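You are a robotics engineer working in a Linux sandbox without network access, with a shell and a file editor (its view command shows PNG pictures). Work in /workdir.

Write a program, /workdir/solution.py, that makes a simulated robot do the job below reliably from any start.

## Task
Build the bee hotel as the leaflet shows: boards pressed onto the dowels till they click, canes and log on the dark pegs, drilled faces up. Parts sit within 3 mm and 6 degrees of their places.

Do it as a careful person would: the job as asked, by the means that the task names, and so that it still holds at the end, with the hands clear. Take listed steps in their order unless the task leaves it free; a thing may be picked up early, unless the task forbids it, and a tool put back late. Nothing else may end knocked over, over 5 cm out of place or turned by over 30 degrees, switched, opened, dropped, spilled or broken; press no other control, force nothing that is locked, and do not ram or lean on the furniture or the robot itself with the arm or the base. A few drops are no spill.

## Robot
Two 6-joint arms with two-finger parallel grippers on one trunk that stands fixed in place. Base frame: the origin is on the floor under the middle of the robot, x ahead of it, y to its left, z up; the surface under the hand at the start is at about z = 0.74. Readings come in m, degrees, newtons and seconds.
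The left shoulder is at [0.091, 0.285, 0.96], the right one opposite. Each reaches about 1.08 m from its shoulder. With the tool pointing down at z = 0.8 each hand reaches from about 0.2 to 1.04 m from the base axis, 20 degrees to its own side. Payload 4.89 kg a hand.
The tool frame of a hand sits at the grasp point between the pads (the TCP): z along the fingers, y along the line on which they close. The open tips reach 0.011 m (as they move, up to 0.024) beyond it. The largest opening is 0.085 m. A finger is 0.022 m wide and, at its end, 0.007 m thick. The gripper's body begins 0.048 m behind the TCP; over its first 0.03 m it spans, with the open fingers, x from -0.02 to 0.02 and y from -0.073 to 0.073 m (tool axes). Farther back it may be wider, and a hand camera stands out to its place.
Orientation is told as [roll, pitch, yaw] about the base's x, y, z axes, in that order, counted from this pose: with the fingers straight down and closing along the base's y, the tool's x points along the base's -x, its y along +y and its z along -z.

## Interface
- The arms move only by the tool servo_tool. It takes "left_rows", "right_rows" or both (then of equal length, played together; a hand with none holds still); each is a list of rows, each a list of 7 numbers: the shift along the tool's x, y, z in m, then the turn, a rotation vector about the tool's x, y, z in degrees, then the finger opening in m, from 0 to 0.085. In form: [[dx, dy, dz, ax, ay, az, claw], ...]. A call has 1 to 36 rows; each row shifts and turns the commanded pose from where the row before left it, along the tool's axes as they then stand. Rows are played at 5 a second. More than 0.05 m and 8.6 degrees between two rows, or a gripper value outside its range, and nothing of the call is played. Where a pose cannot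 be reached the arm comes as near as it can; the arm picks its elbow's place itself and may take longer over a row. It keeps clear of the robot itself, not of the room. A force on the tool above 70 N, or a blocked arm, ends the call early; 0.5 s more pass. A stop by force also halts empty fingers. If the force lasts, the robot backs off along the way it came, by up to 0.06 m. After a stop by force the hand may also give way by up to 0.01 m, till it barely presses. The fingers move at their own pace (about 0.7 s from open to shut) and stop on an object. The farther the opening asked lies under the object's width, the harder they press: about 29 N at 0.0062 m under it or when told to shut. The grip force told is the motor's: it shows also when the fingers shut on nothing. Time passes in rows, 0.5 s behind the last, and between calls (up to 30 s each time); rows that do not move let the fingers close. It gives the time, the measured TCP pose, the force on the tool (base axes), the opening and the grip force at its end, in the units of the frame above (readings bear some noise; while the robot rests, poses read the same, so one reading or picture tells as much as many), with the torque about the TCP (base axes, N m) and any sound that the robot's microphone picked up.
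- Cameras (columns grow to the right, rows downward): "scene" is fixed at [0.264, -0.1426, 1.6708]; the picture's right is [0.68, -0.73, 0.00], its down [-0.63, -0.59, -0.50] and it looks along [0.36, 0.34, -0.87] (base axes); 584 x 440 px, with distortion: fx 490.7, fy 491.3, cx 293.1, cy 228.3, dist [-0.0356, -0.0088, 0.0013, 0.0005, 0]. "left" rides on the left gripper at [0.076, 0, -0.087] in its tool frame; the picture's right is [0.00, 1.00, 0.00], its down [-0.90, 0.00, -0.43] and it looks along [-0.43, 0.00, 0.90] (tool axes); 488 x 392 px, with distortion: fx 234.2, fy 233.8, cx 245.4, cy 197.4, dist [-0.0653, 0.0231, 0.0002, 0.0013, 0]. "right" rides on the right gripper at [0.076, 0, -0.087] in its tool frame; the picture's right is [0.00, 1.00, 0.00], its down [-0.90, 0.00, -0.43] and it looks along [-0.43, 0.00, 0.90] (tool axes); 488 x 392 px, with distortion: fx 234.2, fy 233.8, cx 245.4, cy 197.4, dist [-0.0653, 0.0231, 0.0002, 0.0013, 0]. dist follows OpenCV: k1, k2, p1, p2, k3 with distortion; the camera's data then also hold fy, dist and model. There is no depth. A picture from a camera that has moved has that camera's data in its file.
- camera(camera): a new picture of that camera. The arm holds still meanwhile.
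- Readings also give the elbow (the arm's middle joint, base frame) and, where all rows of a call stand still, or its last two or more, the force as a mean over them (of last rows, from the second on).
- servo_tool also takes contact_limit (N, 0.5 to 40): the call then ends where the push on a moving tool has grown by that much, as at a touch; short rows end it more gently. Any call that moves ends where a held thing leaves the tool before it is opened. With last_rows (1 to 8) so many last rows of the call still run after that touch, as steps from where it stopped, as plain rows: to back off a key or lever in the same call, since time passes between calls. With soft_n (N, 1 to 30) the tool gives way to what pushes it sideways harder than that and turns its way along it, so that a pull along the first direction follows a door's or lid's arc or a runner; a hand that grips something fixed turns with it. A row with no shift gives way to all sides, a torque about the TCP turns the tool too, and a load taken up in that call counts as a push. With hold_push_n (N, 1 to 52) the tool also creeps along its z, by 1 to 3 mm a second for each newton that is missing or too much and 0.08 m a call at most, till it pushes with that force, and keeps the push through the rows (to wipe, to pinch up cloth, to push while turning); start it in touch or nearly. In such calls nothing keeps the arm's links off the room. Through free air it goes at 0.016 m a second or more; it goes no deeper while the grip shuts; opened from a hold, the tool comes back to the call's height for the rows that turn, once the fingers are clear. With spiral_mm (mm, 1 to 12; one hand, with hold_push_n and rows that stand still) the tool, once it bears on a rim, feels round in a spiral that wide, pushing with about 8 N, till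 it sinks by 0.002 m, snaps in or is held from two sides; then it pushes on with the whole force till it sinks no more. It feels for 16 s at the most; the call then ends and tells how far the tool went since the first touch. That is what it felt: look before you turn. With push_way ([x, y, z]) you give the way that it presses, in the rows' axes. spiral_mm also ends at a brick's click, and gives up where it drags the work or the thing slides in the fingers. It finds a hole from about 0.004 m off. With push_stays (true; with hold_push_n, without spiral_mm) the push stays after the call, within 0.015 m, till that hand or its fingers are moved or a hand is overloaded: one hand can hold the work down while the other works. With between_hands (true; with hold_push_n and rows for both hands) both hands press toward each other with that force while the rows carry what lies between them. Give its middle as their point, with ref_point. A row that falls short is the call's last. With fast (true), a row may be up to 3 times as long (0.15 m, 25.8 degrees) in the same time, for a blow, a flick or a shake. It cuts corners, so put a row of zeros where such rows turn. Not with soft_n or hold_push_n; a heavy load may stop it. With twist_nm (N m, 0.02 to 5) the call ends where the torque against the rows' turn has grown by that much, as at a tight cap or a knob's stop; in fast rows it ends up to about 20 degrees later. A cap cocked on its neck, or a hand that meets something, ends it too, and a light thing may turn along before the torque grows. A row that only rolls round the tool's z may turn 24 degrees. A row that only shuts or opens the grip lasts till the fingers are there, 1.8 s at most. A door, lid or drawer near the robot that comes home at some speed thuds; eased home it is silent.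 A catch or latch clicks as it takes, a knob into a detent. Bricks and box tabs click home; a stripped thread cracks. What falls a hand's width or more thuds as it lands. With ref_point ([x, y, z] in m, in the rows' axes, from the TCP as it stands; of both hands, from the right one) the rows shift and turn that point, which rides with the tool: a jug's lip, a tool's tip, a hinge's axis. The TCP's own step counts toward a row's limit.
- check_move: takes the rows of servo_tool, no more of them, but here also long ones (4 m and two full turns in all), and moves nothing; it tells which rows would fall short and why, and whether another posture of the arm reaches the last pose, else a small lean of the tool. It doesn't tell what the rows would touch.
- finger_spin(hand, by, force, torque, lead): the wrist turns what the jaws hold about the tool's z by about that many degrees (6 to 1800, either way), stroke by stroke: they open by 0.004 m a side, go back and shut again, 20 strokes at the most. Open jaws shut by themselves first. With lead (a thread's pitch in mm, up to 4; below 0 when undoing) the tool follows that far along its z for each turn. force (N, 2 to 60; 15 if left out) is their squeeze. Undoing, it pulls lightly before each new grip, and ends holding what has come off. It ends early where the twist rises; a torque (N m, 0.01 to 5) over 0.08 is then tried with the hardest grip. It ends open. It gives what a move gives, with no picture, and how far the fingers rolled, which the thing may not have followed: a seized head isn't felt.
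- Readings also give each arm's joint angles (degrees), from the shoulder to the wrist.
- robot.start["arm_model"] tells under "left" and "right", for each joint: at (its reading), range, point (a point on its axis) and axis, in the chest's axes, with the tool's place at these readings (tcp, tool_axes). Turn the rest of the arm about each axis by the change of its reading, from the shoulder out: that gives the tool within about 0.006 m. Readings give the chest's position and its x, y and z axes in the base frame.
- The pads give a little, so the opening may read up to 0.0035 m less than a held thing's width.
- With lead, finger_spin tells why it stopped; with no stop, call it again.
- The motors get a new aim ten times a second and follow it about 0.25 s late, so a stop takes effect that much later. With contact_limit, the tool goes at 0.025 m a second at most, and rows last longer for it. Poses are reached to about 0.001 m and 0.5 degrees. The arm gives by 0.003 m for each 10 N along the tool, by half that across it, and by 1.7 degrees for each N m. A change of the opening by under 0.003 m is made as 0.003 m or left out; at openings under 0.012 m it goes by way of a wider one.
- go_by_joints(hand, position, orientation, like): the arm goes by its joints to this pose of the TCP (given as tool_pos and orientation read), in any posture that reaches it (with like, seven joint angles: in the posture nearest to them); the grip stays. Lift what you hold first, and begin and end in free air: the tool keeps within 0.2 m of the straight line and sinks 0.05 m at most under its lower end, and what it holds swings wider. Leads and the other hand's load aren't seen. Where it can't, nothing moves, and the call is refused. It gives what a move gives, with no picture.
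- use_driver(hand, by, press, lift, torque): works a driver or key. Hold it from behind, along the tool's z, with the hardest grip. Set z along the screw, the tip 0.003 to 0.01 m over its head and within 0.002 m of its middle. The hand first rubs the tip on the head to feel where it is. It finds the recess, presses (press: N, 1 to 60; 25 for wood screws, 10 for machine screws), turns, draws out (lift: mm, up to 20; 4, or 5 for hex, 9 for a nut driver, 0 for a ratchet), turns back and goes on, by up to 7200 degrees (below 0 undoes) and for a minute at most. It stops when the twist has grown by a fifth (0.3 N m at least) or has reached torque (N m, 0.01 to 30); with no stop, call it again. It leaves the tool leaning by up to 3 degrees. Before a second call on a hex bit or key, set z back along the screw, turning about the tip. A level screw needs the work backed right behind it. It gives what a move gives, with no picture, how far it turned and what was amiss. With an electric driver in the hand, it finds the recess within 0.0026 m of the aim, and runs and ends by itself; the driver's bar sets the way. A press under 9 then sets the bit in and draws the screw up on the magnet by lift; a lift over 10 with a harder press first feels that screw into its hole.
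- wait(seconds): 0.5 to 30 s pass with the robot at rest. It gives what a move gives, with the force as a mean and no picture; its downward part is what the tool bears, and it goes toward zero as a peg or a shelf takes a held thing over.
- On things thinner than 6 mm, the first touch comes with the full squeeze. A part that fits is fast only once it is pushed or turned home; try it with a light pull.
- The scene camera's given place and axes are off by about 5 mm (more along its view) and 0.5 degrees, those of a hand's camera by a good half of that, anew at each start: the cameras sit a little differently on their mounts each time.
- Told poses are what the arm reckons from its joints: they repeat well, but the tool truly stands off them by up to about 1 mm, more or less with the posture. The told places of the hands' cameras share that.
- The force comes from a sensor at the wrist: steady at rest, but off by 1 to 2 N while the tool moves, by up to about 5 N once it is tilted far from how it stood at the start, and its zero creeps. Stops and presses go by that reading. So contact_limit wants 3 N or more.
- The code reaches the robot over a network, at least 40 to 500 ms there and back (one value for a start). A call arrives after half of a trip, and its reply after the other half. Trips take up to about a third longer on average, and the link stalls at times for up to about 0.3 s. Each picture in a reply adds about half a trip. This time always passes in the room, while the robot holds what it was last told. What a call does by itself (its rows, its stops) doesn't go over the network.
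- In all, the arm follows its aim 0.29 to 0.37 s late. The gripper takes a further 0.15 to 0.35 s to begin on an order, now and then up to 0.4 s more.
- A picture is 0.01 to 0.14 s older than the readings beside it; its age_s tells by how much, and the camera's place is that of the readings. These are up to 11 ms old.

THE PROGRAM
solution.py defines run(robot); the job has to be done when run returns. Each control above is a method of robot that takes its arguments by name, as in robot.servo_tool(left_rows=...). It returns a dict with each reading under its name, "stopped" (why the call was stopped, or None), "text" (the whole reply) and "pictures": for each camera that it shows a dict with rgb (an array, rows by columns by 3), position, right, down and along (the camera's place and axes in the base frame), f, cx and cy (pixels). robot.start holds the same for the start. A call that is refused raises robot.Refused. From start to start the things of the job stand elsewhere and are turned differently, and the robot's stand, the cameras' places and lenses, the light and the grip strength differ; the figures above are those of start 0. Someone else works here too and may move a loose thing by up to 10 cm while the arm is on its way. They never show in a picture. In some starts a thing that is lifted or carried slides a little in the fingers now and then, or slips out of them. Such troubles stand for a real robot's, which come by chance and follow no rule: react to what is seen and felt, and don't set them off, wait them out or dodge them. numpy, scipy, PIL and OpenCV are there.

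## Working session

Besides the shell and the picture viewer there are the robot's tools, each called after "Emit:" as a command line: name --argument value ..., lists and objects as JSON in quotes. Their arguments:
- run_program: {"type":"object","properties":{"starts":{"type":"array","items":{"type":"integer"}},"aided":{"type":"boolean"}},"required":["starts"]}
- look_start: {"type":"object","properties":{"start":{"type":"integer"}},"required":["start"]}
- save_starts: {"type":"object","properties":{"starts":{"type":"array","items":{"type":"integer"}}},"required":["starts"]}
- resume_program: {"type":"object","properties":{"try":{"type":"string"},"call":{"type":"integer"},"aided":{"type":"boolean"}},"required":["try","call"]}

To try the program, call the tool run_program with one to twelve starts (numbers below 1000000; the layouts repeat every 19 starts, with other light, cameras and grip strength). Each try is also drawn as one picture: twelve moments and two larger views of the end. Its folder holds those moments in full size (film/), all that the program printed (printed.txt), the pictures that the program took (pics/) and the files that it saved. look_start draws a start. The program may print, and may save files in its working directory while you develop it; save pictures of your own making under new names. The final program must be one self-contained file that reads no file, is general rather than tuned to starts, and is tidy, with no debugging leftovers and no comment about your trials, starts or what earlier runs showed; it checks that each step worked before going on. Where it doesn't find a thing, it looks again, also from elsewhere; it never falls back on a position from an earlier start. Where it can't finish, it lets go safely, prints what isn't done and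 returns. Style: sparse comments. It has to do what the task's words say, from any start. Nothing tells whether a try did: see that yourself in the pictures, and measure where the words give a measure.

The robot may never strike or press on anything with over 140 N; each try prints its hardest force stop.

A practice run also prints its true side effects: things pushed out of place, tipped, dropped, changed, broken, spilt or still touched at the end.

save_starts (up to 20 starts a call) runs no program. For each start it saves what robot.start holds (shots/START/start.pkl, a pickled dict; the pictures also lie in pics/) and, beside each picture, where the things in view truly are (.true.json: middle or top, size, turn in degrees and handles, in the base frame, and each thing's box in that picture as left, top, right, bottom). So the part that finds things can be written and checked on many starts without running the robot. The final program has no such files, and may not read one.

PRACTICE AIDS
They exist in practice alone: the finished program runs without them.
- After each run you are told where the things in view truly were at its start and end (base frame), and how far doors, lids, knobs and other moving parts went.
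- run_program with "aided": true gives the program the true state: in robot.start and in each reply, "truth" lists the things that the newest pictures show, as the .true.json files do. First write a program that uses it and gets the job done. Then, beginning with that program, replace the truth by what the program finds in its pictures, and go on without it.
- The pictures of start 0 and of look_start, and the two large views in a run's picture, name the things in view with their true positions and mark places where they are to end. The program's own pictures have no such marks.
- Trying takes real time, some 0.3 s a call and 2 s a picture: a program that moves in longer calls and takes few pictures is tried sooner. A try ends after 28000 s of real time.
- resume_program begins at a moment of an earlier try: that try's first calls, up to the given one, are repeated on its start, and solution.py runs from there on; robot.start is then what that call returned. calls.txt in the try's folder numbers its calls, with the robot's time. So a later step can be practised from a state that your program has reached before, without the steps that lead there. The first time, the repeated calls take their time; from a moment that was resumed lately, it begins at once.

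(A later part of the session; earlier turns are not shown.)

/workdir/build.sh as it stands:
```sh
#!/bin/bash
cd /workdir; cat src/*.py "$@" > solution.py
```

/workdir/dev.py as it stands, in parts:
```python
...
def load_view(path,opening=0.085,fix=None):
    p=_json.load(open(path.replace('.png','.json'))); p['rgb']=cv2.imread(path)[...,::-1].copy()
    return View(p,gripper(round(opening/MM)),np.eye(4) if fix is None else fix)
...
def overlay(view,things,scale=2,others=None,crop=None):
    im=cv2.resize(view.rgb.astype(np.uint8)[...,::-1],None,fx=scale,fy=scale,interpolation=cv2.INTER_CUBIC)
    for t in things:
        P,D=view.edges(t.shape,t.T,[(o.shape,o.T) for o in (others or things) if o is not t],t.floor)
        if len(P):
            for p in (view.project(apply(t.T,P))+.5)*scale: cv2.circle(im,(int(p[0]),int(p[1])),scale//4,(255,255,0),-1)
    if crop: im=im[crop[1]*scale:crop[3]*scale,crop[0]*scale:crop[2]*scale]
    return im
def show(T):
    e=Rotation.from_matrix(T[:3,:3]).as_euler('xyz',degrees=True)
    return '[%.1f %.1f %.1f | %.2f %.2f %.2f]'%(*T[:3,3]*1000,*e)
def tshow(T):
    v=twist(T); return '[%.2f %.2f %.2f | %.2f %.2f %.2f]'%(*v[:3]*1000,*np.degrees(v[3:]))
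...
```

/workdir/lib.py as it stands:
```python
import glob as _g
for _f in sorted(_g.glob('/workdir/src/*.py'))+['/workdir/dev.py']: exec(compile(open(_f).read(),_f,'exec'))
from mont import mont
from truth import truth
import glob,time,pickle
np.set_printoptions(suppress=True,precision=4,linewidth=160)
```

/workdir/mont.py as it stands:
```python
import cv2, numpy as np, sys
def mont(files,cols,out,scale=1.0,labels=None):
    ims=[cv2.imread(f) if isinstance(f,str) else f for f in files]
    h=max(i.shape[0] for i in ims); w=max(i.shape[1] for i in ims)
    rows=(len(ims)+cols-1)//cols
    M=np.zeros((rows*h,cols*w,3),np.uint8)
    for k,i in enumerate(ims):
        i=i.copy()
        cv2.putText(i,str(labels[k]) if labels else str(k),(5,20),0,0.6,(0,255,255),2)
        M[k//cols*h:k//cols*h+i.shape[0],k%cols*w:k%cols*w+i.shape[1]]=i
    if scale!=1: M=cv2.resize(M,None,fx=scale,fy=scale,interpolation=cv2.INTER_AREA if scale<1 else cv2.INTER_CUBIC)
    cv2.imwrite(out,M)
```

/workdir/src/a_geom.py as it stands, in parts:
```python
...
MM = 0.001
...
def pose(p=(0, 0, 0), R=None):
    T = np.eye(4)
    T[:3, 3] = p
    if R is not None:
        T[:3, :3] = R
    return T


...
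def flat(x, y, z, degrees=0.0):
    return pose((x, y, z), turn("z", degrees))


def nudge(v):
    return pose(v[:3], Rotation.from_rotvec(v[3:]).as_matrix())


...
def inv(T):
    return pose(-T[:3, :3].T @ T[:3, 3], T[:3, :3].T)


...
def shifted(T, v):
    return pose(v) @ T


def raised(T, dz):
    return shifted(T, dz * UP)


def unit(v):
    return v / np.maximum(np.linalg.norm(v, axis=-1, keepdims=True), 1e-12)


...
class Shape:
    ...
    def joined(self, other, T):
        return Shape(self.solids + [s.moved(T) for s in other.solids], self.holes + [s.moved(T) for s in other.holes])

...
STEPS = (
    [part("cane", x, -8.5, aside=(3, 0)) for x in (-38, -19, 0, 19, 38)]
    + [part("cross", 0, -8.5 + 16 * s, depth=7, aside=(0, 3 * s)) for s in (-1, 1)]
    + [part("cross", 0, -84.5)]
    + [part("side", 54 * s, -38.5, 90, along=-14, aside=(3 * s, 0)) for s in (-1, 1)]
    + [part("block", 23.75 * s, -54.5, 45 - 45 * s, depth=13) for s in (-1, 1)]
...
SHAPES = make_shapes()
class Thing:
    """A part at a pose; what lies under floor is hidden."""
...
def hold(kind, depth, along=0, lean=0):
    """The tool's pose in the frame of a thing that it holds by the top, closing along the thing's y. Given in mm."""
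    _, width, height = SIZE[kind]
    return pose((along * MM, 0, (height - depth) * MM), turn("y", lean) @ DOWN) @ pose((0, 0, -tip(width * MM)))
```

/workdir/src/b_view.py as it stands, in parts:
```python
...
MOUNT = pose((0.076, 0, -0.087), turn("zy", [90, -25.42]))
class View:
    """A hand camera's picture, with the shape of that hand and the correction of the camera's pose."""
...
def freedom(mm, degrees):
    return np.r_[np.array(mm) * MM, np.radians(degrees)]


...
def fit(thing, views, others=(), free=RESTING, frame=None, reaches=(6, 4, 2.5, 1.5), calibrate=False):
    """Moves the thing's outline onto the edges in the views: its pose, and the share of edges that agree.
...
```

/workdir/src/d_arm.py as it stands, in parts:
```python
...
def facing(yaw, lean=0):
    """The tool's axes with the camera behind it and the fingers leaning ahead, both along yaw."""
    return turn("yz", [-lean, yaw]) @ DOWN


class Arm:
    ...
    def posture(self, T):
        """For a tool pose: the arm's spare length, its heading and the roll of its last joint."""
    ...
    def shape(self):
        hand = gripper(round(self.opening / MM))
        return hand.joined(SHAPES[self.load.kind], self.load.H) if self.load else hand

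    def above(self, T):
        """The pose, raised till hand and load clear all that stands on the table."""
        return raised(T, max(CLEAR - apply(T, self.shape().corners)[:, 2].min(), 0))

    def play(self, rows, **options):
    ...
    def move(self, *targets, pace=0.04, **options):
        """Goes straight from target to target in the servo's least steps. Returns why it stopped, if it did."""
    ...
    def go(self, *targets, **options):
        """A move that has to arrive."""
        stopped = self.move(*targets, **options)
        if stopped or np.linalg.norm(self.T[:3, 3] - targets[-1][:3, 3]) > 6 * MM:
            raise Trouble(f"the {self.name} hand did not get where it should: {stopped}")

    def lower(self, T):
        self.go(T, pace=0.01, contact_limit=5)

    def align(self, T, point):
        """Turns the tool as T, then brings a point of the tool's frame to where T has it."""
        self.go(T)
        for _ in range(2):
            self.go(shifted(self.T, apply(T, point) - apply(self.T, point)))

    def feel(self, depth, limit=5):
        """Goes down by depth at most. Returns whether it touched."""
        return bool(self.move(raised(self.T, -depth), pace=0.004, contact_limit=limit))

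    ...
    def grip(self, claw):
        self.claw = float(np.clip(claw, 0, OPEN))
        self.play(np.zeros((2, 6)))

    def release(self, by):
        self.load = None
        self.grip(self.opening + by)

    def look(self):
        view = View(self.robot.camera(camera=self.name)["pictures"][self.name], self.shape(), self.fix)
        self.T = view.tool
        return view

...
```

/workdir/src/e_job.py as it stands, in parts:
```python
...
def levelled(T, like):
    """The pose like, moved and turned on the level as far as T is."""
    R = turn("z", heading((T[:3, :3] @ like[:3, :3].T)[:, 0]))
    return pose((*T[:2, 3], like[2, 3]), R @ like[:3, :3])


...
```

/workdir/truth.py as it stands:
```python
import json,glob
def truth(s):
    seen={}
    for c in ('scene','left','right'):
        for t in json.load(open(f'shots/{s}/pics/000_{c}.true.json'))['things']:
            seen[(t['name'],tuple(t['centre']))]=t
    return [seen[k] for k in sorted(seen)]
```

Emit:
run_program --starts '[1]'

```text
start 1: the program crashed; ended at 300 s after 149 calls; force stops 0; side effects: bh shelf0 is still touched; picture: runs/011_start1/film.png
truly, at the start (base frame, m): back board middle [0.832, 0.268, 0.796], turned 4.0 degrees; cross board middle [0.615, 0.428, 0.783], turned -89.0 degrees; cross board middle [0.675, 0.43, 0.783], turned -89.0 degrees; cross board middle [0.735, 0.431, 0.783], turned -89.0 degrees; side board middle [0.704, 0.107, 0.783], turned -78.0 degrees; roof board middle [0.774, 0.595, 0.798], turned -128.0 degrees; side board middle [0.716, 0.048, 0.783], turned -78.0 degrees; roof board middle [0.826, 0.554, 0.798], turned -128.0 degrees; drilled block middle [0.921, 0.035, 0.782], turned 62.0 degrees; drilled block middle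 [0.644, -0.031, 0.782], turned -50.0 degrees; drilled log middle [0.669, 0.284, 0.782], turned -135.0 degrees; bamboo cane middle [0.732, -0.034, 0.794], turned -101.0 degrees; bamboo cane middle [0.723, -0.081, 0.794], turned -101.0 degrees; bamboo cane middle [0.713, -0.128, 0.794], turned -101.0 degrees; bamboo cane middle [0.779, -0.043, 0.794], turned -101.0 degrees; bamboo cane middle [0.77, -0.09, 0.794], turned -101.0 degrees
truly, at the end (base frame, m): back board middle [0.83, 0.267, 0.796], turned 4.0 degrees; cross board middle [0.828, 0.236, 0.797], turned 179.0 degrees; cross board middle [0.675, 0.43, 0.783], turned -89.0 degrees; cross board middle [0.735, 0.431, 0.783], turned -89.0 degrees; side board middle [0.704, 0.107, 0.783], turned -78.0 degrees; roof board middle [0.774, 0.595, 0.798], turned -128.0 degrees; side board middle [0.716, 0.048, 0.783], turned -78.0 degrees; roof board middle [0.826, 0.554, 0.798], turned -128.0 degrees; drilled block middle [0.921, 0.035, 0.782], turned 62.0 degrees; drilled block middle [0.644, -0.031, 0.782], turned -50.0 degrees; drilled log middle [0.669, 0.284, 0.782], turned -135.0 degrees; bamboo cane middle [0.812, 0.257, 0.795], turned -36.0 degrees; bamboo cane middle [0.831, 0.259, 0.795], turned -40.0 degrees; bamboo cane middle [0.793, 0.256, 0.795], turned -95.0 degrees; bamboo cane middle [0.85, 0.26, 0.795], turned -50.0 degrees; bamboo cane middle [0.868, 0.261, 0.795], turned -20.0 degrees
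 | 0.80 0.01 0.03] 0.566
    ===== 3 cane
    pick left cane [776.1 -43.1 752.1 | 0.01 0.00 -1.85] 0.766 [-1.45 -0.68 -0.07 | 0.01 0.00 -1.51]
    hotel [830.0 267.1 751.6 | 0.10 -0.02 4.41] 0.788
    load [3.87 0.04 -6.03 | 0.15 1.97 -0.01] 0.844 px 3.469
    hotel [829.7 267.0 751.1 | 0.08 -0.06 4.40] 0.807
    load [0.59 -0.38 -4.17 | -0.14 3.04 -0.01] 0.838 px 3.434
    aligned [0.98 -0.35 0.44 | 0.10 0.10 -0.00] free 0.0
      > 221.4 left ["stopped in row 6 (left hand): the force on the tool changed by as much as was asked; the commanded pose now lies on the row's line, as far along as the tool got"]
    felt True 0.239 [1.1 1.1 0.8]
    hotel [830.0 266.9 751.1 | 0.11 -0.00 4.31] 0.779
    confirm [-0.58 -0.01 -1.20 | 0.15 0.69 0.00] 0.673
    ===== 4 cane
    pick left cane [767.2 -90.9 751.9 | -0.00 0.02 -11.85] 0.762 [-1.07 -1.70 -0.14 | 0.01 0.01 -17.10]
    hotel [829.8 267.1 751.4 | 0.07 -0.05 4.41] 0.79
    load [2.69 0.27 -4.76 | 0.31 1.38 -0.01] 0.864 px 1.706
    hotel [829.6 267.0 750.7 | 0.07 -0.05 4.42] 0.774
    load [-5.53 -0.16 -1.10 | 0.09 4.70 -0.01] 0.873 px 7.262
    aligned [-0.35 -0.76 0.75 | -0.20 0.20 0.08] free 0.0
    felt False -0.351 [0.  1.4 4.7]
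    hotel [829.1 266.7 750.8 | 0.08 -0.05 4.30] 0.79
    confirm [-0.33 0.14 -0.73 | 0.25 -0.72 -0.01] 0.701
    ===== 5 cross
    pick left cross [613.6 427.6 748.1 | 0.00 0.02 91.25] 0.938 [-0.93 0.62 0.10 | 0.00 0.02 -0.23]
    hotel [828.9 266.5 751.5 | 0.09 0.03 4.29] 0.784
    load [-0.15 -0.14 1.05 | -0.01 -0.95 -0.24] 0.453 px 2.735
    hotel [829.1 266.6 751.2 | 0.10 -0.01 4.22] 0.73
    load [2.09 -0.48 -1.02 | -0.22 -0.83 -0.04] 0.719 px 2.607
    aligned [0.12 -0.43 0.20 | 0.00 0.31 -0.22] free 0.023
      > 299.8 left ["stopped in row 8 (left hand): the force on the tool changed by as much as was asked; the commanded pose now lies on the row's line, as far along as the tool got"]
    press touch 10.517
Traceback (most recent call last):
  File "solution.py", line 1041, in run
    Job(robot).build()
    ~~~~~~~~~~~~~~~~^^
  File "solution.py", line 1035, in build
    self.press(step)
    ~~~~~~~~~~^^^^^^
  File "solution.py", line 1007, in press
    raise Trouble(f"the {step.kind} stands on its dowels")
<run_path>.Trouble: the cross stands on its dowels
```

```bash
cd /workdir && grep -v candidate runs/011_start1/printed.txt | cut -c1-170 | head -50; ls runs/011_start1/pics/*.png | tail -5; grep candidate runs/011_start1/printed.txt | awk '{print $2,$(NF-1),$NF}' | tr '\n' ';'
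```

```text
    find_hotel [0.75, 0.31, 0.29, 0.31]
    calibrate left [830.3 267.0 751.3 | 0.15 -0.01 4.32] 0.847 [0.54 -0.36 0.48 | -0.18 0.16 -0.13]
    calibrate right [830.3 267.1 752.0 | 0.00 -0.00 4.32] 0.626 [1.27 -2.64 -1.29 | 0.33 0.16 0.02]
    ===== 0 cane
    pick left cane [711.2 -128.6 751.8 | -0.01 -0.01 59.22] 0.798 [-2.63 0.26 -0.11 | 0.00 0.01 0.01]
    hotel [830.0 267.0 751.9 | 0.02 -0.01 4.27] 0.81
    load [5.29 0.17 -7.24 | 0.19 0.05 0.00] 0.748 px 3.054
    hotel [830.3 267.1 751.2 | 0.03 -0.00 4.20] 0.82
    load [4.60 0.16 -6.23 | 0.23 -0.03 -0.02] 0.866 px 2.742
    aligned [-0.61 -0.70 -0.55 | -0.20 -0.02 0.20] free 0.0
      > 121.0 left ["stopped in row 6 (left hand): the force on the tool changed by as much as was asked; the commanded pose now lies on the row's line, as far along as t
    felt True 0.452 [0.8 1.  0.5]
    hotel [830.0 266.9 751.4 | 0.03 -0.03 4.22] 0.787
    confirm [-0.52 0.18 -1.03 | 0.26 0.58 0.02] 0.692
    ===== 1 cane
    pick left cane [729.8 -34.0 752.1 | -0.01 0.04 0.02] 0.826 [-0.89 -0.92 -0.10 | 0.00 0.02 -6.80]
    hotel [830.1 267.0 751.8 | 0.05 -0.03 4.37] 0.831
    load [3.63 -0.05 -6.03 | 0.10 2.14 -0.01] 0.823 px 3.467
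    hotel [830.2 266.9 750.9 | -0.00 -0.05 4.25] 0.809
    load [-6.02 0.11 -0.58 | 0.12 5.43 -0.01] 0.842 px 7.613
    aligned [-0.27 -0.21 -0.15 | -0.20 0.10 -0.05] free 0.0
    felt False -0.351 [-1.4  1.3  4.2]
    hotel [830.1 266.8 751.3 | 0.08 -0.03 4.31] 0.794
    confirm [-0.50 -0.01 -1.22 | 0.25 0.32 0.04] 0.661
    ===== 2 cane
    pick left cane [720.7 -81.7 751.9 | 0.03 0.01 -25.77] 0.681 [-0.73 -2.21 -0.20 | 0.04 -0.01 -21.44]
    hotel [830.4 267.2 751.8 | -0.01 -0.04 4.36] 0.808
    load [3.20 0.17 -6.00 | 0.28 2.05 -0.03] 0.875 px 2.801
    hotel [830.1 267.0 751.0 | 0.09 -0.00 4.32] 0.781
    load [0.66 -0.59 -4.33 | -0.26 2.76 -0.01] 0.863 px 2.681
    aligned [-0.79 -0.04 0.51 | 0.30 0.21 0.28] free 0.0
      > 188.1 left ["stopped in row 6 (left hand): the force on the tool changed by as much as was asked; the commanded pose now lies on the row's line, as far along as t
    felt True -0.092 [-0.4  1.3  0.2]
    hotel [829.7 267.0 751.3 | 0.06 -0.04 4.38] 0.763
    confirm [-0.28 0.66 -0.66 | 0.80 0.01 0.03] 0.566
    ===== 3 cane
    pick left cane [776.1 -43.1 752.1 | 0.01 0.00 -1.85] 0.766 [-1.45 -0.68 -0.07 | 0.01 0.00 -1.51]
    hotel [830.0 267.1 751.6 | 0.10 -0.02 4.41] 0.788
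    load [3.87 0.04 -6.03 | 0.15 1.97 -0.01] 0.844 px 3.469
    hotel [829.7 267.0 751.1 | 0.08 -0.06 4.40] 0.807
    load [0.59 -0.38 -4.17 | -0.14 3.04 -0.01] 0.838 px 3.434
    aligned [0.98 -0.35 0.44 | 0.10 0.10 -0.00] free 0.0
      > 221.4 left ["stopped in row 6 (left hand): the force on the tool changed by as much as was asked; the commanded pose now lies on the row's line, as far along as t
    felt True 0.239 [1.1 1.1 0.8]
    hotel [830.0 266.9 751.1 | 0.11 -0.00 4.31] 0.779
    confirm [-0.58 -0.01 -1.20 | 0.15 0.69 0.00] 0.673
    ===== 4 cane
    pick left cane [767.2 -90.9 751.9 | -0.00 0.02 -11.85] 0.762 [-1.07 -1.70 -0.14 | 0.01 0.01 -17.10]
    hotel [829.8 267.1 751.4 | 0.07 -0.05 4.41] 0.79
    load [2.69 0.27 -4.76 | 0.31 1.38 -0.01] 0.864 px 1.706
runs/011_start1/pics/150_left.png
runs/011_start1/pics/158_left.png
runs/011_start1/pics/161_left.png
runs/011_start1/pics/167_left.png
runs/011_start1/pics/171_left.png
cane 0.358 0.712;cane 0.358 0.665;cane 0.348 0.641;cane 0.322 0.667;cane 0.304 0.7;cane 0.302 0.678;cane 0.299 0.595;cane 0.042 0.285;cane 0.029 0.337;cane 0.027 0.348;cross 0.62 0.935;cross 0.612 0.948;cross 0.411 0.708;cross 0.123 0.314;cross 0.101 0.337;cross 0.09 0.306;side 0.619 0.656;side 0.6 0.696;side 0.057 0.333;side 0.055 0.3;side 0.054 0.414;block 0.416 0.658;block 0.297 0.755;block 0.206 0.397;block 0.101 0.296;block 0.07 0.304;log 0.513 0.808;log 0.067 0.275;log 0.056 0.201;log 0.055 0.271;roof 0.686 0.892;roof 0.651 0.874;roof 0.213 0.392;roof 0.205 0.362;roof 0.091 0.378;
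```

View /workdir/runs/011_start1/film.png

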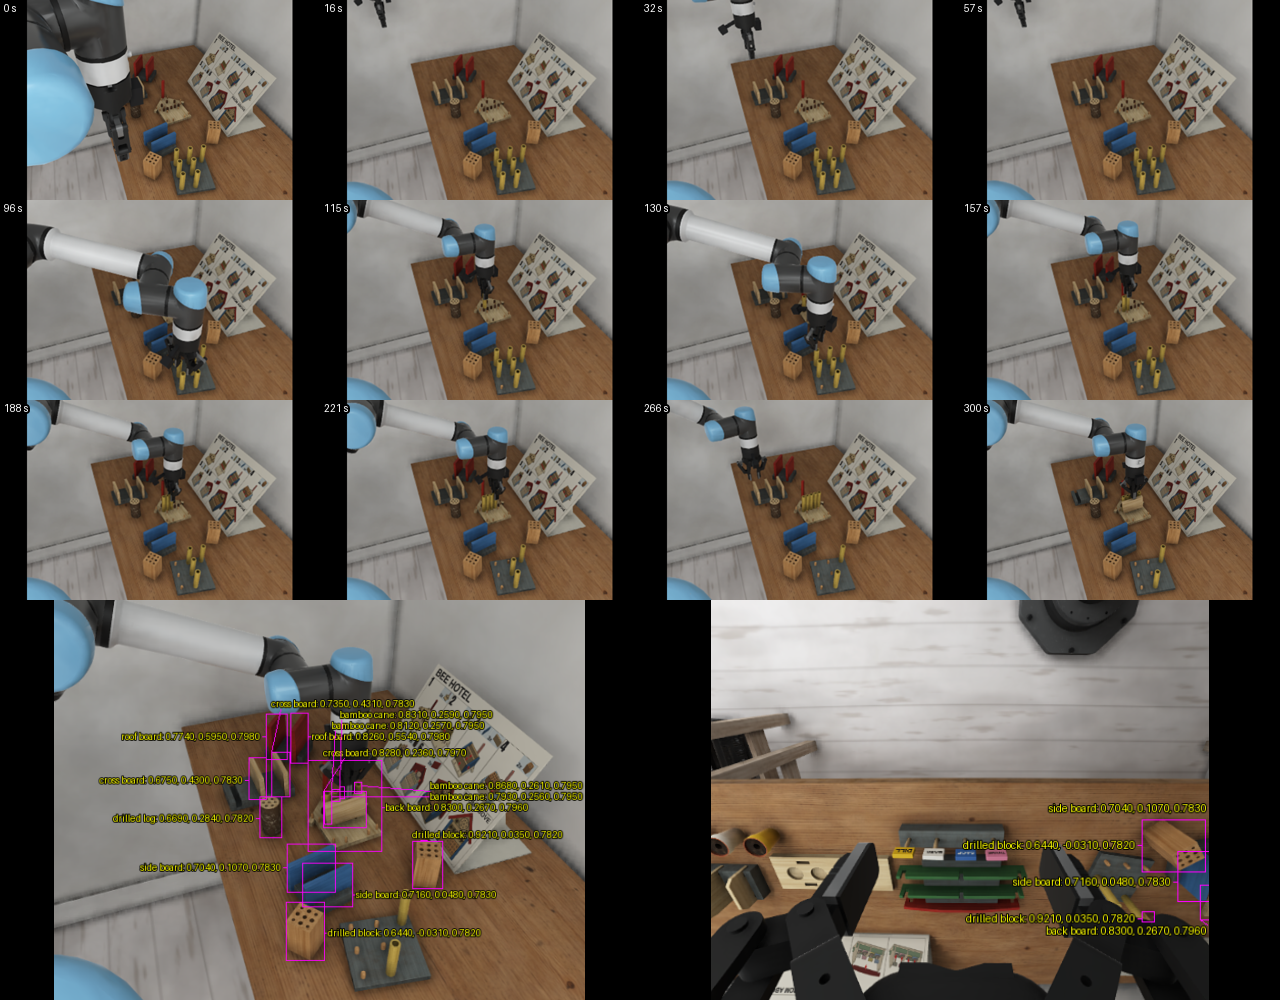

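```bash
cd /workdir && cat > t7.py <<'E'
from lib import *
fix=nudge(np.r_[np.array([0.54,-0.36,0.48])*MM,np.radians([-0.18,0.16,-0.13])])
sh=SHAPES['back']
for st in STEPS[:5]: sh=sh.joined(SHAPES[st.kind],st.place)
hotel=Thing('back',flat(0.8291,0.2666,0.752,4.22),shape=sh)
out=[]
v=load_view('runs/011_start1/pics/161_left.png',0.03,fix)
out.append(overlay(v,[Thing('cross',flat(0.6136,0.4276,0.748,91.25),0.772)],3,crop=(90,60,400,340)))
for n in (167,171):
    v=load_view(f'runs/011_start1/pics/{n}_left.png',0.012,fix)
    out.append(overlay(v,[hotel,Thing('cross',v.tool@inv(hold('cross',7)))],3,crop=(90,60,400,340)))
mont(out,2,'tmp/a.png')
E
python3 t7.py; sed -n 135,150p runs/011_start1/calls.txt
```

```text
135 272.4 s servo_tool
136 274.1 s servo_tool
137 279.1 s servo_tool
138 279.3 s camera
139 280.6 s servo_tool
140 285.3 s servo_tool
141 285.5 s camera
142 286.9 s servo_tool
143 287.9 s servo_tool
144 289.0 s servo_tool
145 290.7 s servo_tool
146 291.9 s servo_tool
147 293.6 s servo_tool
148 297.6 s servo_tool
149 299.8 s servo_tool
```

View /workdir/tmp/a.png

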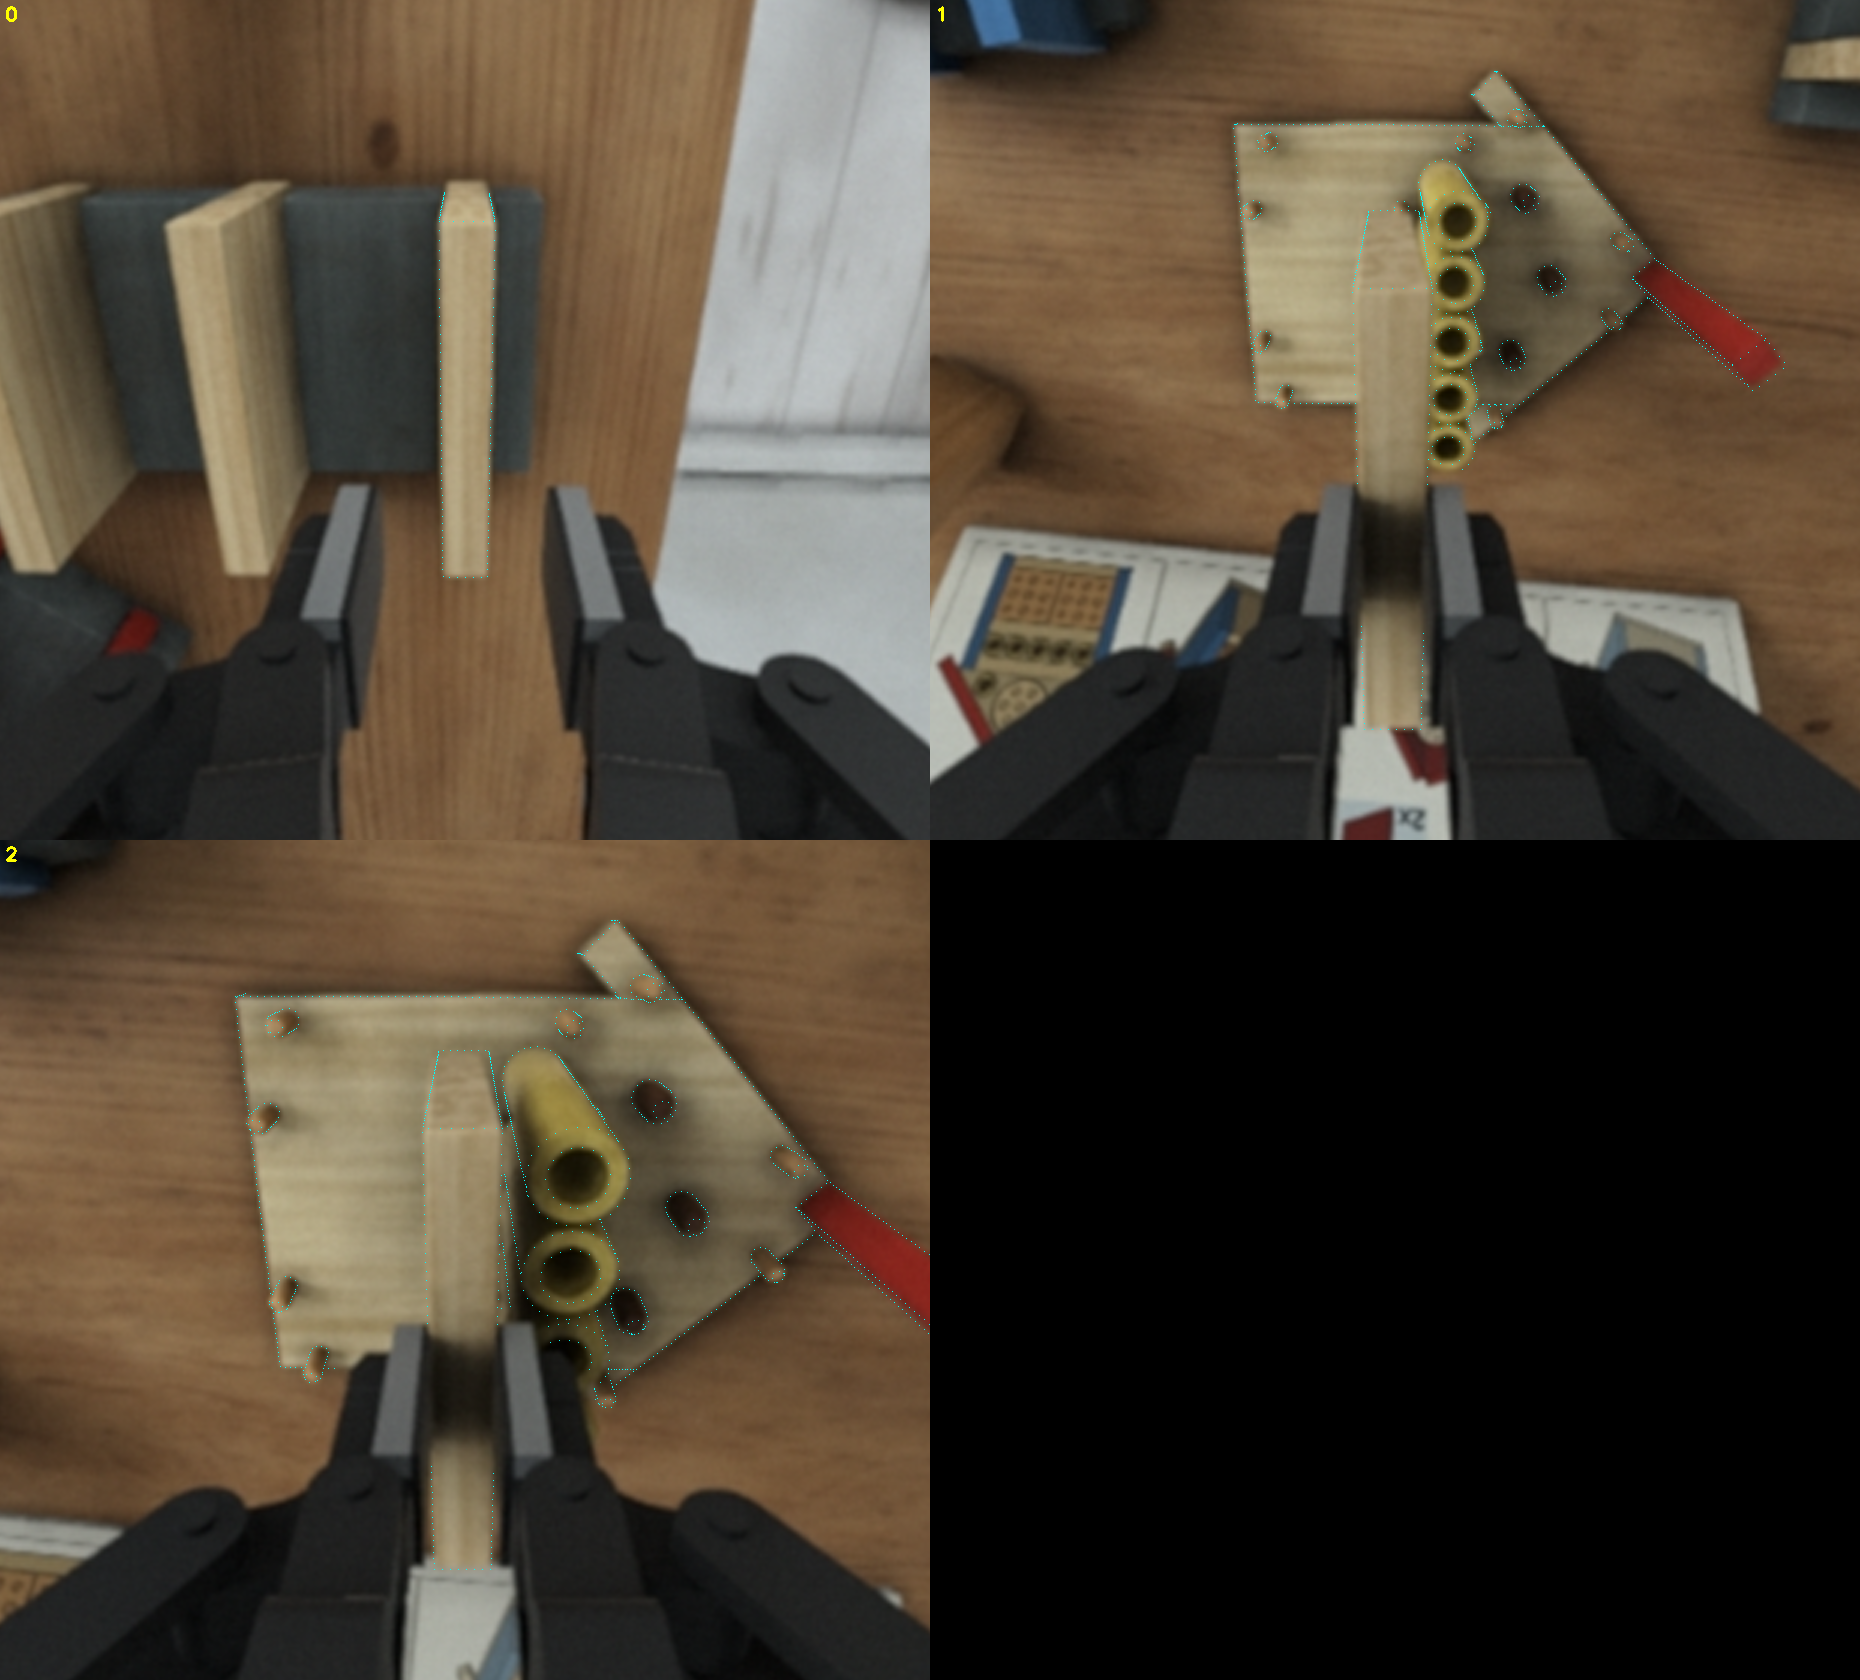

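```bash
cd /workdir && cat > exp5.py <<'E'
def tr(robot,name='cross'):
    o=robot.camera(camera='right')
    print([(t['centre'],t['yaw'],t['tilt']) for t in o['truth'] if name in t['name'] and t['centre'][1]<0.35])
def run(robot):
    L=Arm(robot,'left'); R=Arm(robot,'right'); L.claw=0
    print(show(L.T),L.opening,L.force)
    P=np.array([0.83,0.245,0.79])
    Rr=facing(70,40); ray=Rr@MOUNT[:3,:3]@unit(np.array([0,-0.15,1]))
    T=pose(P-0.33*ray-Rr@MOUNT[:3,3],Rr); print(show(T),R.posture(T))
    R.move(raised(T,0.1),T); tr(robot)
    L.release(0.005); print(L.opening); tr(robot); L.look()
    L.go(raised(L.T,0.012),pace=0.008); tr(robot); L.look()
E
./build.sh dev.py exp5.py
```

```text
(no output)
```

Emit:
resume_program --try "runs/011_start1" --call 144 --aided true

```text
start 1: the program ran to its end; ended at 299 s after 8 calls; force stops 0; side effects: none; picture: runs/012_start1/film.png
truly, at the start (base frame, m): back board middle [0.832, 0.268, 0.796], turned 4.0 degrees; cross board middle [0.615, 0.428, 0.783], turned -89.0 degrees; cross board middle [0.675, 0.43, 0.783], turned -89.0 degrees; cross board middle [0.735, 0.431, 0.783], turned -89.0 degrees; side board middle [0.704, 0.107, 0.783], turned -78.0 degrees; roof board middle [0.774, 0.595, 0.798], turned -128.0 degrees; side board middle [0.716, 0.048, 0.783], turned -78.0 degrees; roof board middle [0.826, 0.554, 0.798], turned -128.0 degrees; drilled block middle [0.921, 0.035, 0.782], turned 62.0 degrees; drilled block middle [0.644, -0.031, 0.782], turned -50.0 degrees; drilled log middle [0.669, 0.284, 0.782], turned -135.0 degrees; bamboo cane middle [0.732, -0.034, 0.794], turned -101.0 degrees; bamboo cane middle [0.723, -0.081, 0.794], turned -101.0 degrees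; bamboo cane middle [0.713, -0.128, 0.794], turned -101.0 degrees; bamboo cane middle [0.779, -0.043, 0.794], turned -101.0 degrees; bamboo cane middle [0.77, -0.09, 0.794], turned -101.0 degrees
truly, at the end (base frame, m): back board middle [0.83, 0.267, 0.796], turned 4.0 degrees; cross board middle [0.829, 0.237, 0.797], turned -178.0 degrees; cross board middle [0.675, 0.43, 0.783], turned -89.0 degrees; cross board middle [0.735, 0.431, 0.783], turned -89.0 degrees; side board middle [0.704, 0.107, 0.783], turned -78.0 degrees; roof board middle [0.774, 0.595, 0.798], turned -128.0 degrees; side board middle [0.716, 0.048, 0.783], turned -78.0 degrees; roof board middle [0.826, 0.554, 0.798], turned -128.0 degrees; drilled block middle [0.921, 0.035, 0.782], turned 62.0 degrees; drilled block middle [0.644, -0.031, 0.782], turned -50.0 degrees; drilled log middle [0.669, 0.284, 0.782], turned -135.0 degrees; bamboo cane middle [0.812, 0.257, 0.795], turned -36.0 degrees; bamboo cane middle [0.831, 0.259, 0.795], turned -40.0 degrees; bamboo cane middle [0.793, 0.256, 0.795], turned -95.0 degrees; bamboo cane middle [0.85, 0.26, 0.795], turned -50.0 degrees; bamboo cane middle [0.868, 0.261, 0.795], turned -20.0 degrees
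[831.8 241.7 862.9 | -180.00 -0.50 -176.00] 0.012 [-0.2  0.4 -0.7]
[774.5 92.5 952.5 | -180.00 40.00 -110.00] (np.float64(0.14851722357891384), np.float64(18.78475113055388), np.float64(43.6300153151074))
[([0.832, 0.241, 0.81], -176.0, 2)]
0.0168
[([0.829, 0.237, 0.797], -178.0, 10)]
[([0.829, 0.237, 0.797], -178.0, 10)]
```

```bash
cd /workdir && ls runs/012_start1/pics/*.png; python3 - <<'E'
from lib import *
f=sorted(glob.glob('runs/012_start1/pics/*.png'))
R=[x for x in f if 'right' in x][-3:]; Lf=[x for x in f if 'left' in x][-2:]
print(R,Lf)
ims=[cv2.resize(cv2.imread(x)[70:230,160:330],None,fx=3.6,fy=3.6,interpolation=cv2.INTER_CUBIC) for x in R[:2]]+[cv2.resize(cv2.imread(x)[80:330,130:380],None,fx=2.3,fy=2.3,interpolation=cv2.INTER_CUBIC) for x in Lf[:1]]
mont(ims,3,'tmp/a.png')
E
```

```text
runs/012_start1/pics/177_right.png
runs/012_start1/pics/180_right.png
runs/012_start1/pics/181_left.png
runs/012_start1/pics/183_right.png
runs/012_start1/pics/184_left.png
['runs/012_start1/pics/177_right.png', 'runs/012_start1/pics/180_right.png', 'runs/012_start1/pics/183_right.png'] ['runs/012_start1/pics/181_left.png', 'runs/012_start1/pics/184_left.png']
```

View /workdir/tmp/a.png

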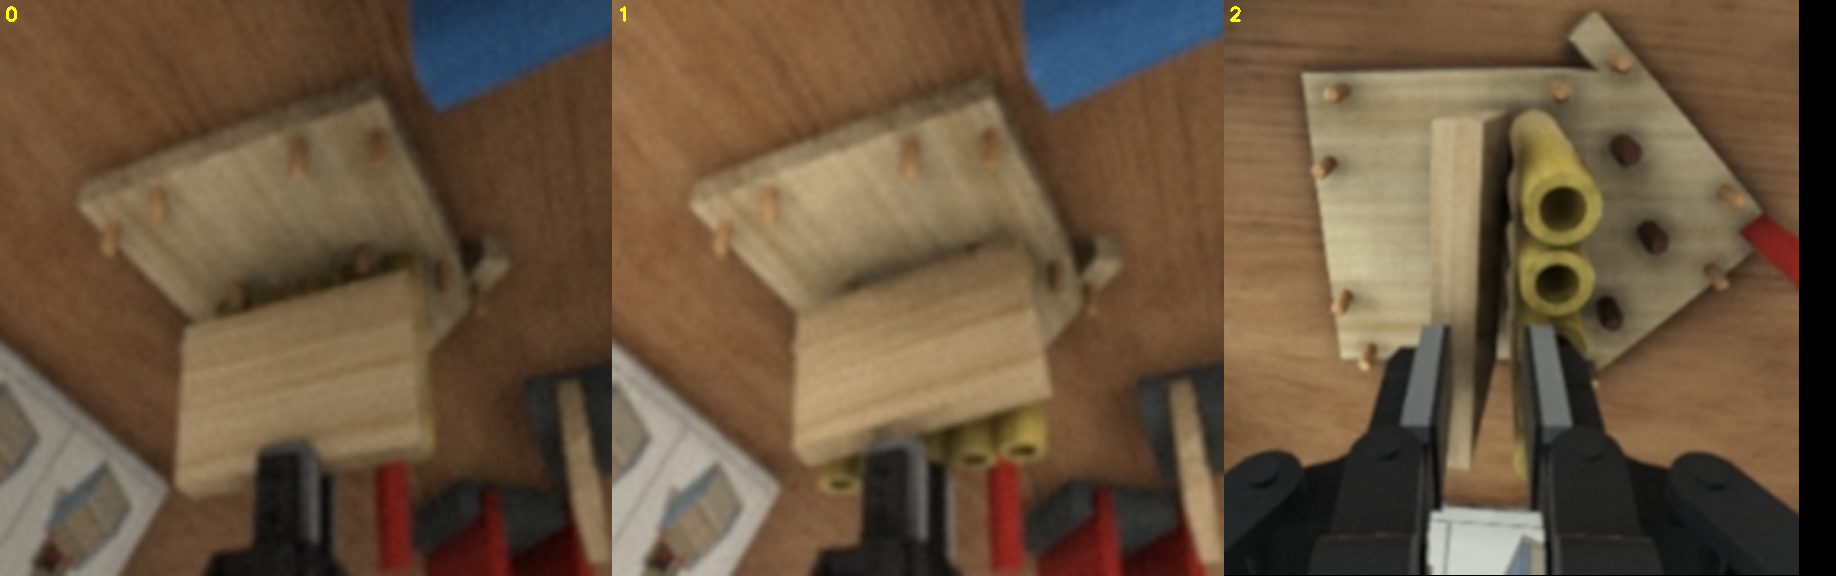

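```bash
cd /workdir && cat > exp5.py <<'E'
def tr(robot,cam='left',name='cross'):
    o=robot.camera(camera=cam)
    print([(t['centre'],t['yaw'],t['tilt'],t['foot_top_z'],t['size']) for t in o['truth'] if name in t['name'] and t['centre'][1]<0.35],[(t['centre'],t['tilt']) for t in o['truth'] if 'cane' in t['name'] and t['centre'][1]>0.2])
def run(robot):
    L=Arm(robot,'left'); R=Arm(robot,'right'); L.claw=0
    print(show(L.T),L.opening,L.force); tr(robot)
    L.go(shifted(L.T,(0,-0.003,0))); tr(robot)
    L.go(raised(L.T,0.1)); tr(robot)
    for d,yaw in ((0.16,90),(0.16,20)):
        P=L.T[:3,3]-[0,0,0.05]
        Rr=facing(yaw,60); ray=Rr@MOUNT[:3,:3]@unit(np.array([0,-0.15,1]))
        T=pose(P-0.25*ray-Rr@MOUNT[:3,3],Rr); print(show(T),R.posture(T))
        R.move(T); tr(robot,'right')
E
./build.sh dev.py exp5.py
```

```text
(no output)
```

Emit:
resume_program --try "runs/011_start1" --call 144 --aided true

```text
start 1: the program ran to its end; ended at 304 s after 9 calls; force stops 0; side effects: bh shelf0 is still touched; picture: runs/013_start1/film.png
truly, at the start (base frame, m): back board middle [0.832, 0.268, 0.796], turned 4.0 degrees; cross board middle [0.615, 0.428, 0.783], turned -89.0 degrees; cross board middle [0.675, 0.43, 0.783], turned -89.0 degrees; cross board middle [0.735, 0.431, 0.783], turned -89.0 degrees; side board middle [0.704, 0.107, 0.783], turned -78.0 degrees; roof board middle [0.774, 0.595, 0.798], turned -128.0 degrees; side board middle [0.716, 0.048, 0.783], turned -78.0 degrees; roof board middle [0.826, 0.554, 0.798], turned -128.0 degrees; drilled block middle [0.921, 0.035, 0.782], turned 62.0 degrees; drilled block middle [0.644, -0.031, 0.782], turned -50.0 degrees; drilled log middle [0.669,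 0.284, 0.782], turned -135.0 degrees; bamboo cane middle [0.732, -0.034, 0.794], turned -101.0 degrees; bamboo cane middle [0.723, -0.081, 0.794], turned -101.0 degrees; bamboo cane middle [0.713, -0.128, 0.794], turned -101.0 degrees; bamboo cane middle [0.779, -0.043, 0.794], turned -101.0 degrees; bamboo cane middle [0.77, -0.09, 0.794], turned -101.0 degrees
truly, at the end (base frame, m): back board middle [0.83, 0.267, 0.796], turned 4.0 degrees; cross board middle [0.832, 0.239, 0.911], turned -176.0 degrees; cross board middle [0.675, 0.43, 0.783], turned -89.0 degrees; cross board middle [0.735, 0.431, 0.783], turned -89.0 degrees; side board middle [0.704, 0.107, 0.783], turned -78.0 degrees; roof board middle [0.774, 0.595, 0.798], turned -128.0 degrees; side board middle [0.716, 0.048, 0.783], turned -78.0 degrees; roof board middle [0.826, 0.554, 0.798], turned -128.0 degrees; drilled block middle [0.921, 0.035, 0.782], turned 62.0 degrees; drilled block middle [0.644, -0.031, 0.782], turned -50.0 degrees; drilled log middle [0.669, 0.284, 0.782], turned -135.0 degrees; bamboo cane middle [0.812, 0.257, 0.795], turned -36.0 degrees; bamboo cane middle [0.831, 0.259, 0.795], turned -40.0 degrees; bamboo cane middle [0.793, 0.256, 0.795], turned -95.0 degrees; bamboo cane middle [0.85, 0.26, 0.795], turned -50.0 degrees; bamboo cane middle [0.868, 0.261, 0.795], turned -20.0 degrees
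[831.8 241.7 862.9 | -180.00 -0.50 -176.00] 0.012 [-0.2  0.4 -0.7]
[([0.832, 0.241, 0.81], -176.0, 2, [0.775, 0.846], [0.095, 0.012, 0.07])] [([0.812, 0.257, 0.795], 0), ([0.831, 0.259, 0.795], 0), ([0.793, 0.256, 0.795], 0), ([0.868, 0.261, 0.795], 0)]
[([0.832, 0.238, 0.81], -176.0, 2, [0.775, 0.846], [0.095, 0.012, 0.07])] [([0.812, 0.257, 0.795], 0), ([0.831, 0.259, 0.795], 0), ([0.793, 0.256, 0.795], 0), ([0.85, 0.26, 0.795], 0), ([0.868, 0.261, 0.795], 0)]
[([0.832, 0.238, 0.91], -176.0, 2, [0.875, 0.946], [0.095, 0.012, 0.07])] [([0.812, 0.257, 0.795], 0), ([0.831, 0.259, 0.795], 0), ([0.793, 0.256, 0.795], 0), ([0.85, 0.26, 0.795], 0), ([0.868, 0.261, 0.795], 0)]
[832.1 108.9 991.6 | 180.00 60.00 -90.00] (np.float64(0.07619952323910428), np.float64(13.243181253352693), np.float64(64.79427756500013))
[([0.832, 0.239, 0.91], -176.0, 2, [0.875, 0.945], [0.095, 0.012, 0.07])] [([0.812, 0.257, 0.795], 0), ([0.831, 0.259, 0.795], 0), ([0.793, 0.256, 0.795], 0), ([0.85, 0.26, 0.795], 0), ([0.868, 0.261, 0.795], 0)]
[709.8 194.5 991.6 | -180.00 60.00 -160.00] (np.float64(0.17160130974436938), np.float64(39.25010361599569), np.float64(-9.904497723679313))
[([0.832, 0.239, 0.911], -176.0, 2, [0.876, 0.946], [0.095, 0.012, 0.07])] [([0.812, 0.257, 0.795], 0), ([0.831, 0.259, 0.795], 0), ([0.793, 0.256, 0.795], 0), ([0.85, 0.26, 0.795], 0), ([0.868, 0.261, 0.795], 0)]
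```

```bash
cd /workdir && cat > t7.py <<'E'
from lib import *
fix=nudge(np.r_[np.array([0.54,-0.36,0.48])*MM,np.radians([-0.18,0.16,-0.13])])
f=sorted(glob.glob('runs/013_start1/pics/*.png')); print(f)
out=[]
for x in [x for x in f if 'left' in x][-3:]:
    v=load_view(x,0.012,fix); t=Thing('cross',v.tool@inv(hold('cross',7)))
    T,sh=fit(t,[v],free=freedom((1,1,1),(3,0.5,1)),frame=v.tool@pose((0,0,0.02))); print(tshow(inv(t.T)@T),sh)
    out.append(overlay(v,[t],5,crop=(200,100,290,240)))
for x in [x for x in f if 'right' in x][-2:]:
    out.append(cv2.resize(cv2.imread(x)[90:265,190:302],None,fx=4,fy=4,interpolation=cv2.INTER_CUBIC))
mont(out,5,'tmp/a.png',0.85)
E
python3 t7.py
```

```text
['runs/013_start1/pics/177_left.png', 'runs/013_start1/pics/179_left.png', 'runs/013_start1/pics/181_left.png', 'runs/013_start1/pics/183_right.png', 'runs/013_start1/pics/186_right.png']
[0.34 -2.56 -0.10 | -2.12 -0.21 -0.23] 0.7920120396235547
[0.60 -2.14 -0.56 | -1.59 -0.29 -0.11] 0.8030846680720763
[0.83 -1.19 -0.72 | -1.01 0.02 -0.65] 0.5989289414040689
```

View /workdir/tmp/a.png

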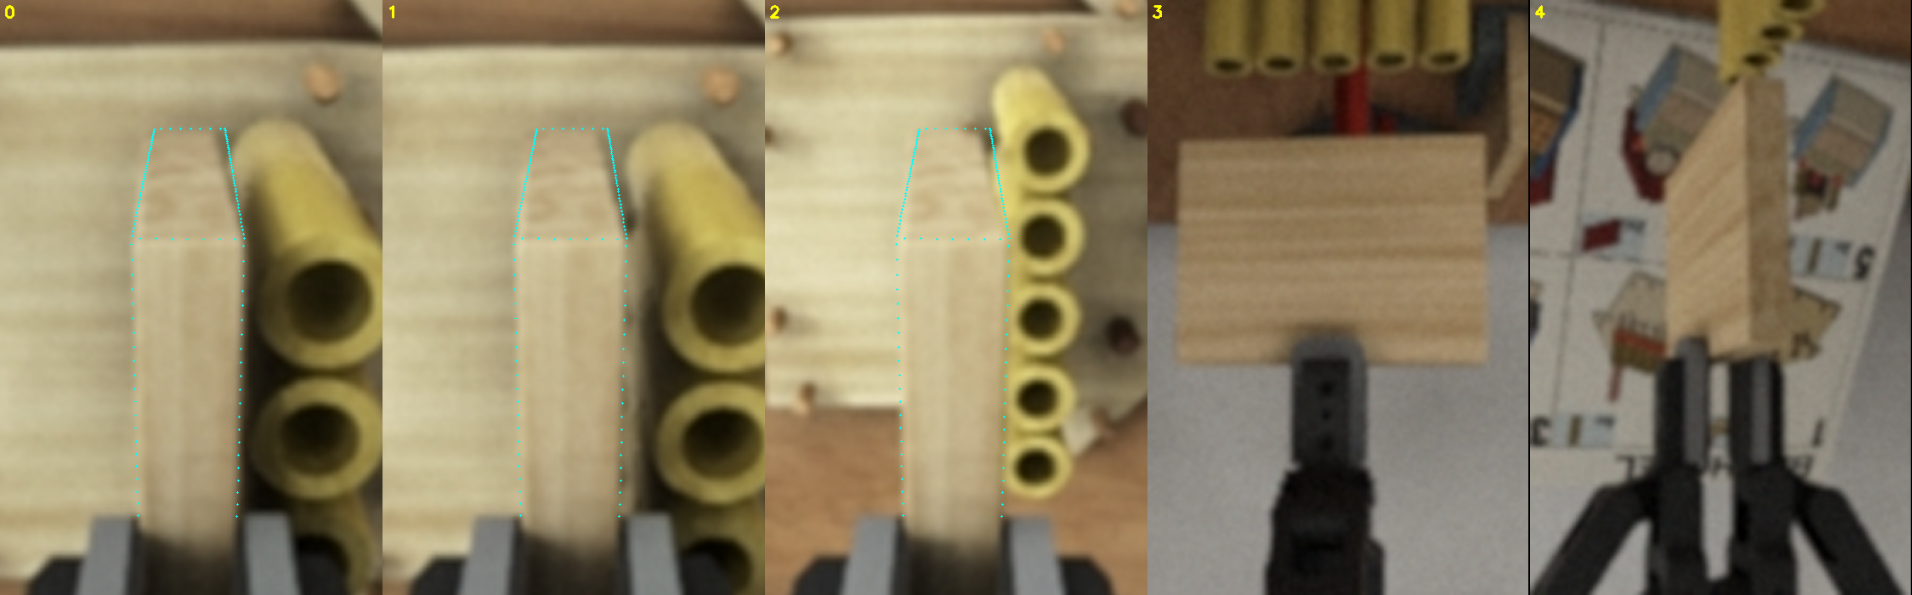

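```bash
cd /workdir && sed -n 120,134p runs/011_start1/calls.txt | tr '\n' ';'; cat > exp5.py <<'E'
def run(robot):
    L=Arm(robot,'left')
    L.fix[:]=nudge(np.r_[np.array([0.54,-0.36,0.48])*MM,np.radians([-0.18,0.16,-0.13])])
    L.go(pose((0.7,0.3,0.95),facing(-40)))
    rng=np.random.default_rng(0)
    T0=L.T.copy(); C=T0.copy()
    for i in range(14):
        r=np.r_[rng.integers(-1,2,3)*MM,rng.integers(-1,2,3)*0.5*(i>6)]
        C=C@nudge(np.r_[r[:3],np.radians(r[3:])]); L.play([r])
        print(i,np.round(r[:3]*1000,2),r[3:],tshow(inv(C)@L.T))
    t=Thing('cross',flat(0.6136,0.4276,0.748,-88.75),0.772)
    for depth in (7,7,10,10,13,13):
        L.claw=0.03; g=hold('cross',depth)
        L.go(L.above(L.T),L.above(t.T@g)); T,sh=fit(t,[L.look()]); t.T=levelled(T,t.T)
        L.lower(t.T@g); L.grip(0); G=L.T.copy()
        def see(tag):
            o=robot.camera(camera='left'); v=View(o['pictures']['left'],L.shape(),L.fix); h=Thing('cross',v.tool@inv(g))
            T,sh=fit(h,[v],free=freedom((1,1,1),(3,0.5,1)),frame=v.tool@pose((0,0,0.02)))
            print(depth,tag,tshow(inv(h.T)@T),round(sh,2),L.opening,[x['tilt'] for x in o['truth'] if 'cross' in x['name'] and x['centre'][2]>0.8])
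        L.go(raised(L.T,0.03),pace=0.008); L.go(raised(L.T,0.1)); see('up')
        L.go(pose((0.6,0.2,0.95),facing(0))); see('away')
        L.go(raised(G,0.13)); see('back')
        L.go(raised(G,0.04)); L.align(raised(G,0.035),np.zeros(3)); L.feel(0.037); L.grip(0.03)
E
./build.sh dev.py exp5.py
```

```text
120 245.1 s servo_tool;121 250.0 s servo_tool;122 250.2 s camera;123 251.6 s servo_tool;124 252.7 s servo_tool;125 253.7 s servo_tool;126 255.8 s servo_tool;127 258.1 s servo_tool;128 260.0 s servo_tool;129 261.8 s servo_tool;130 261.9 s camera;131 265.9 s servo_tool;132 266.1 s camera;133 267.3 s servo_tool;134 270.6 s servo_tool;
```

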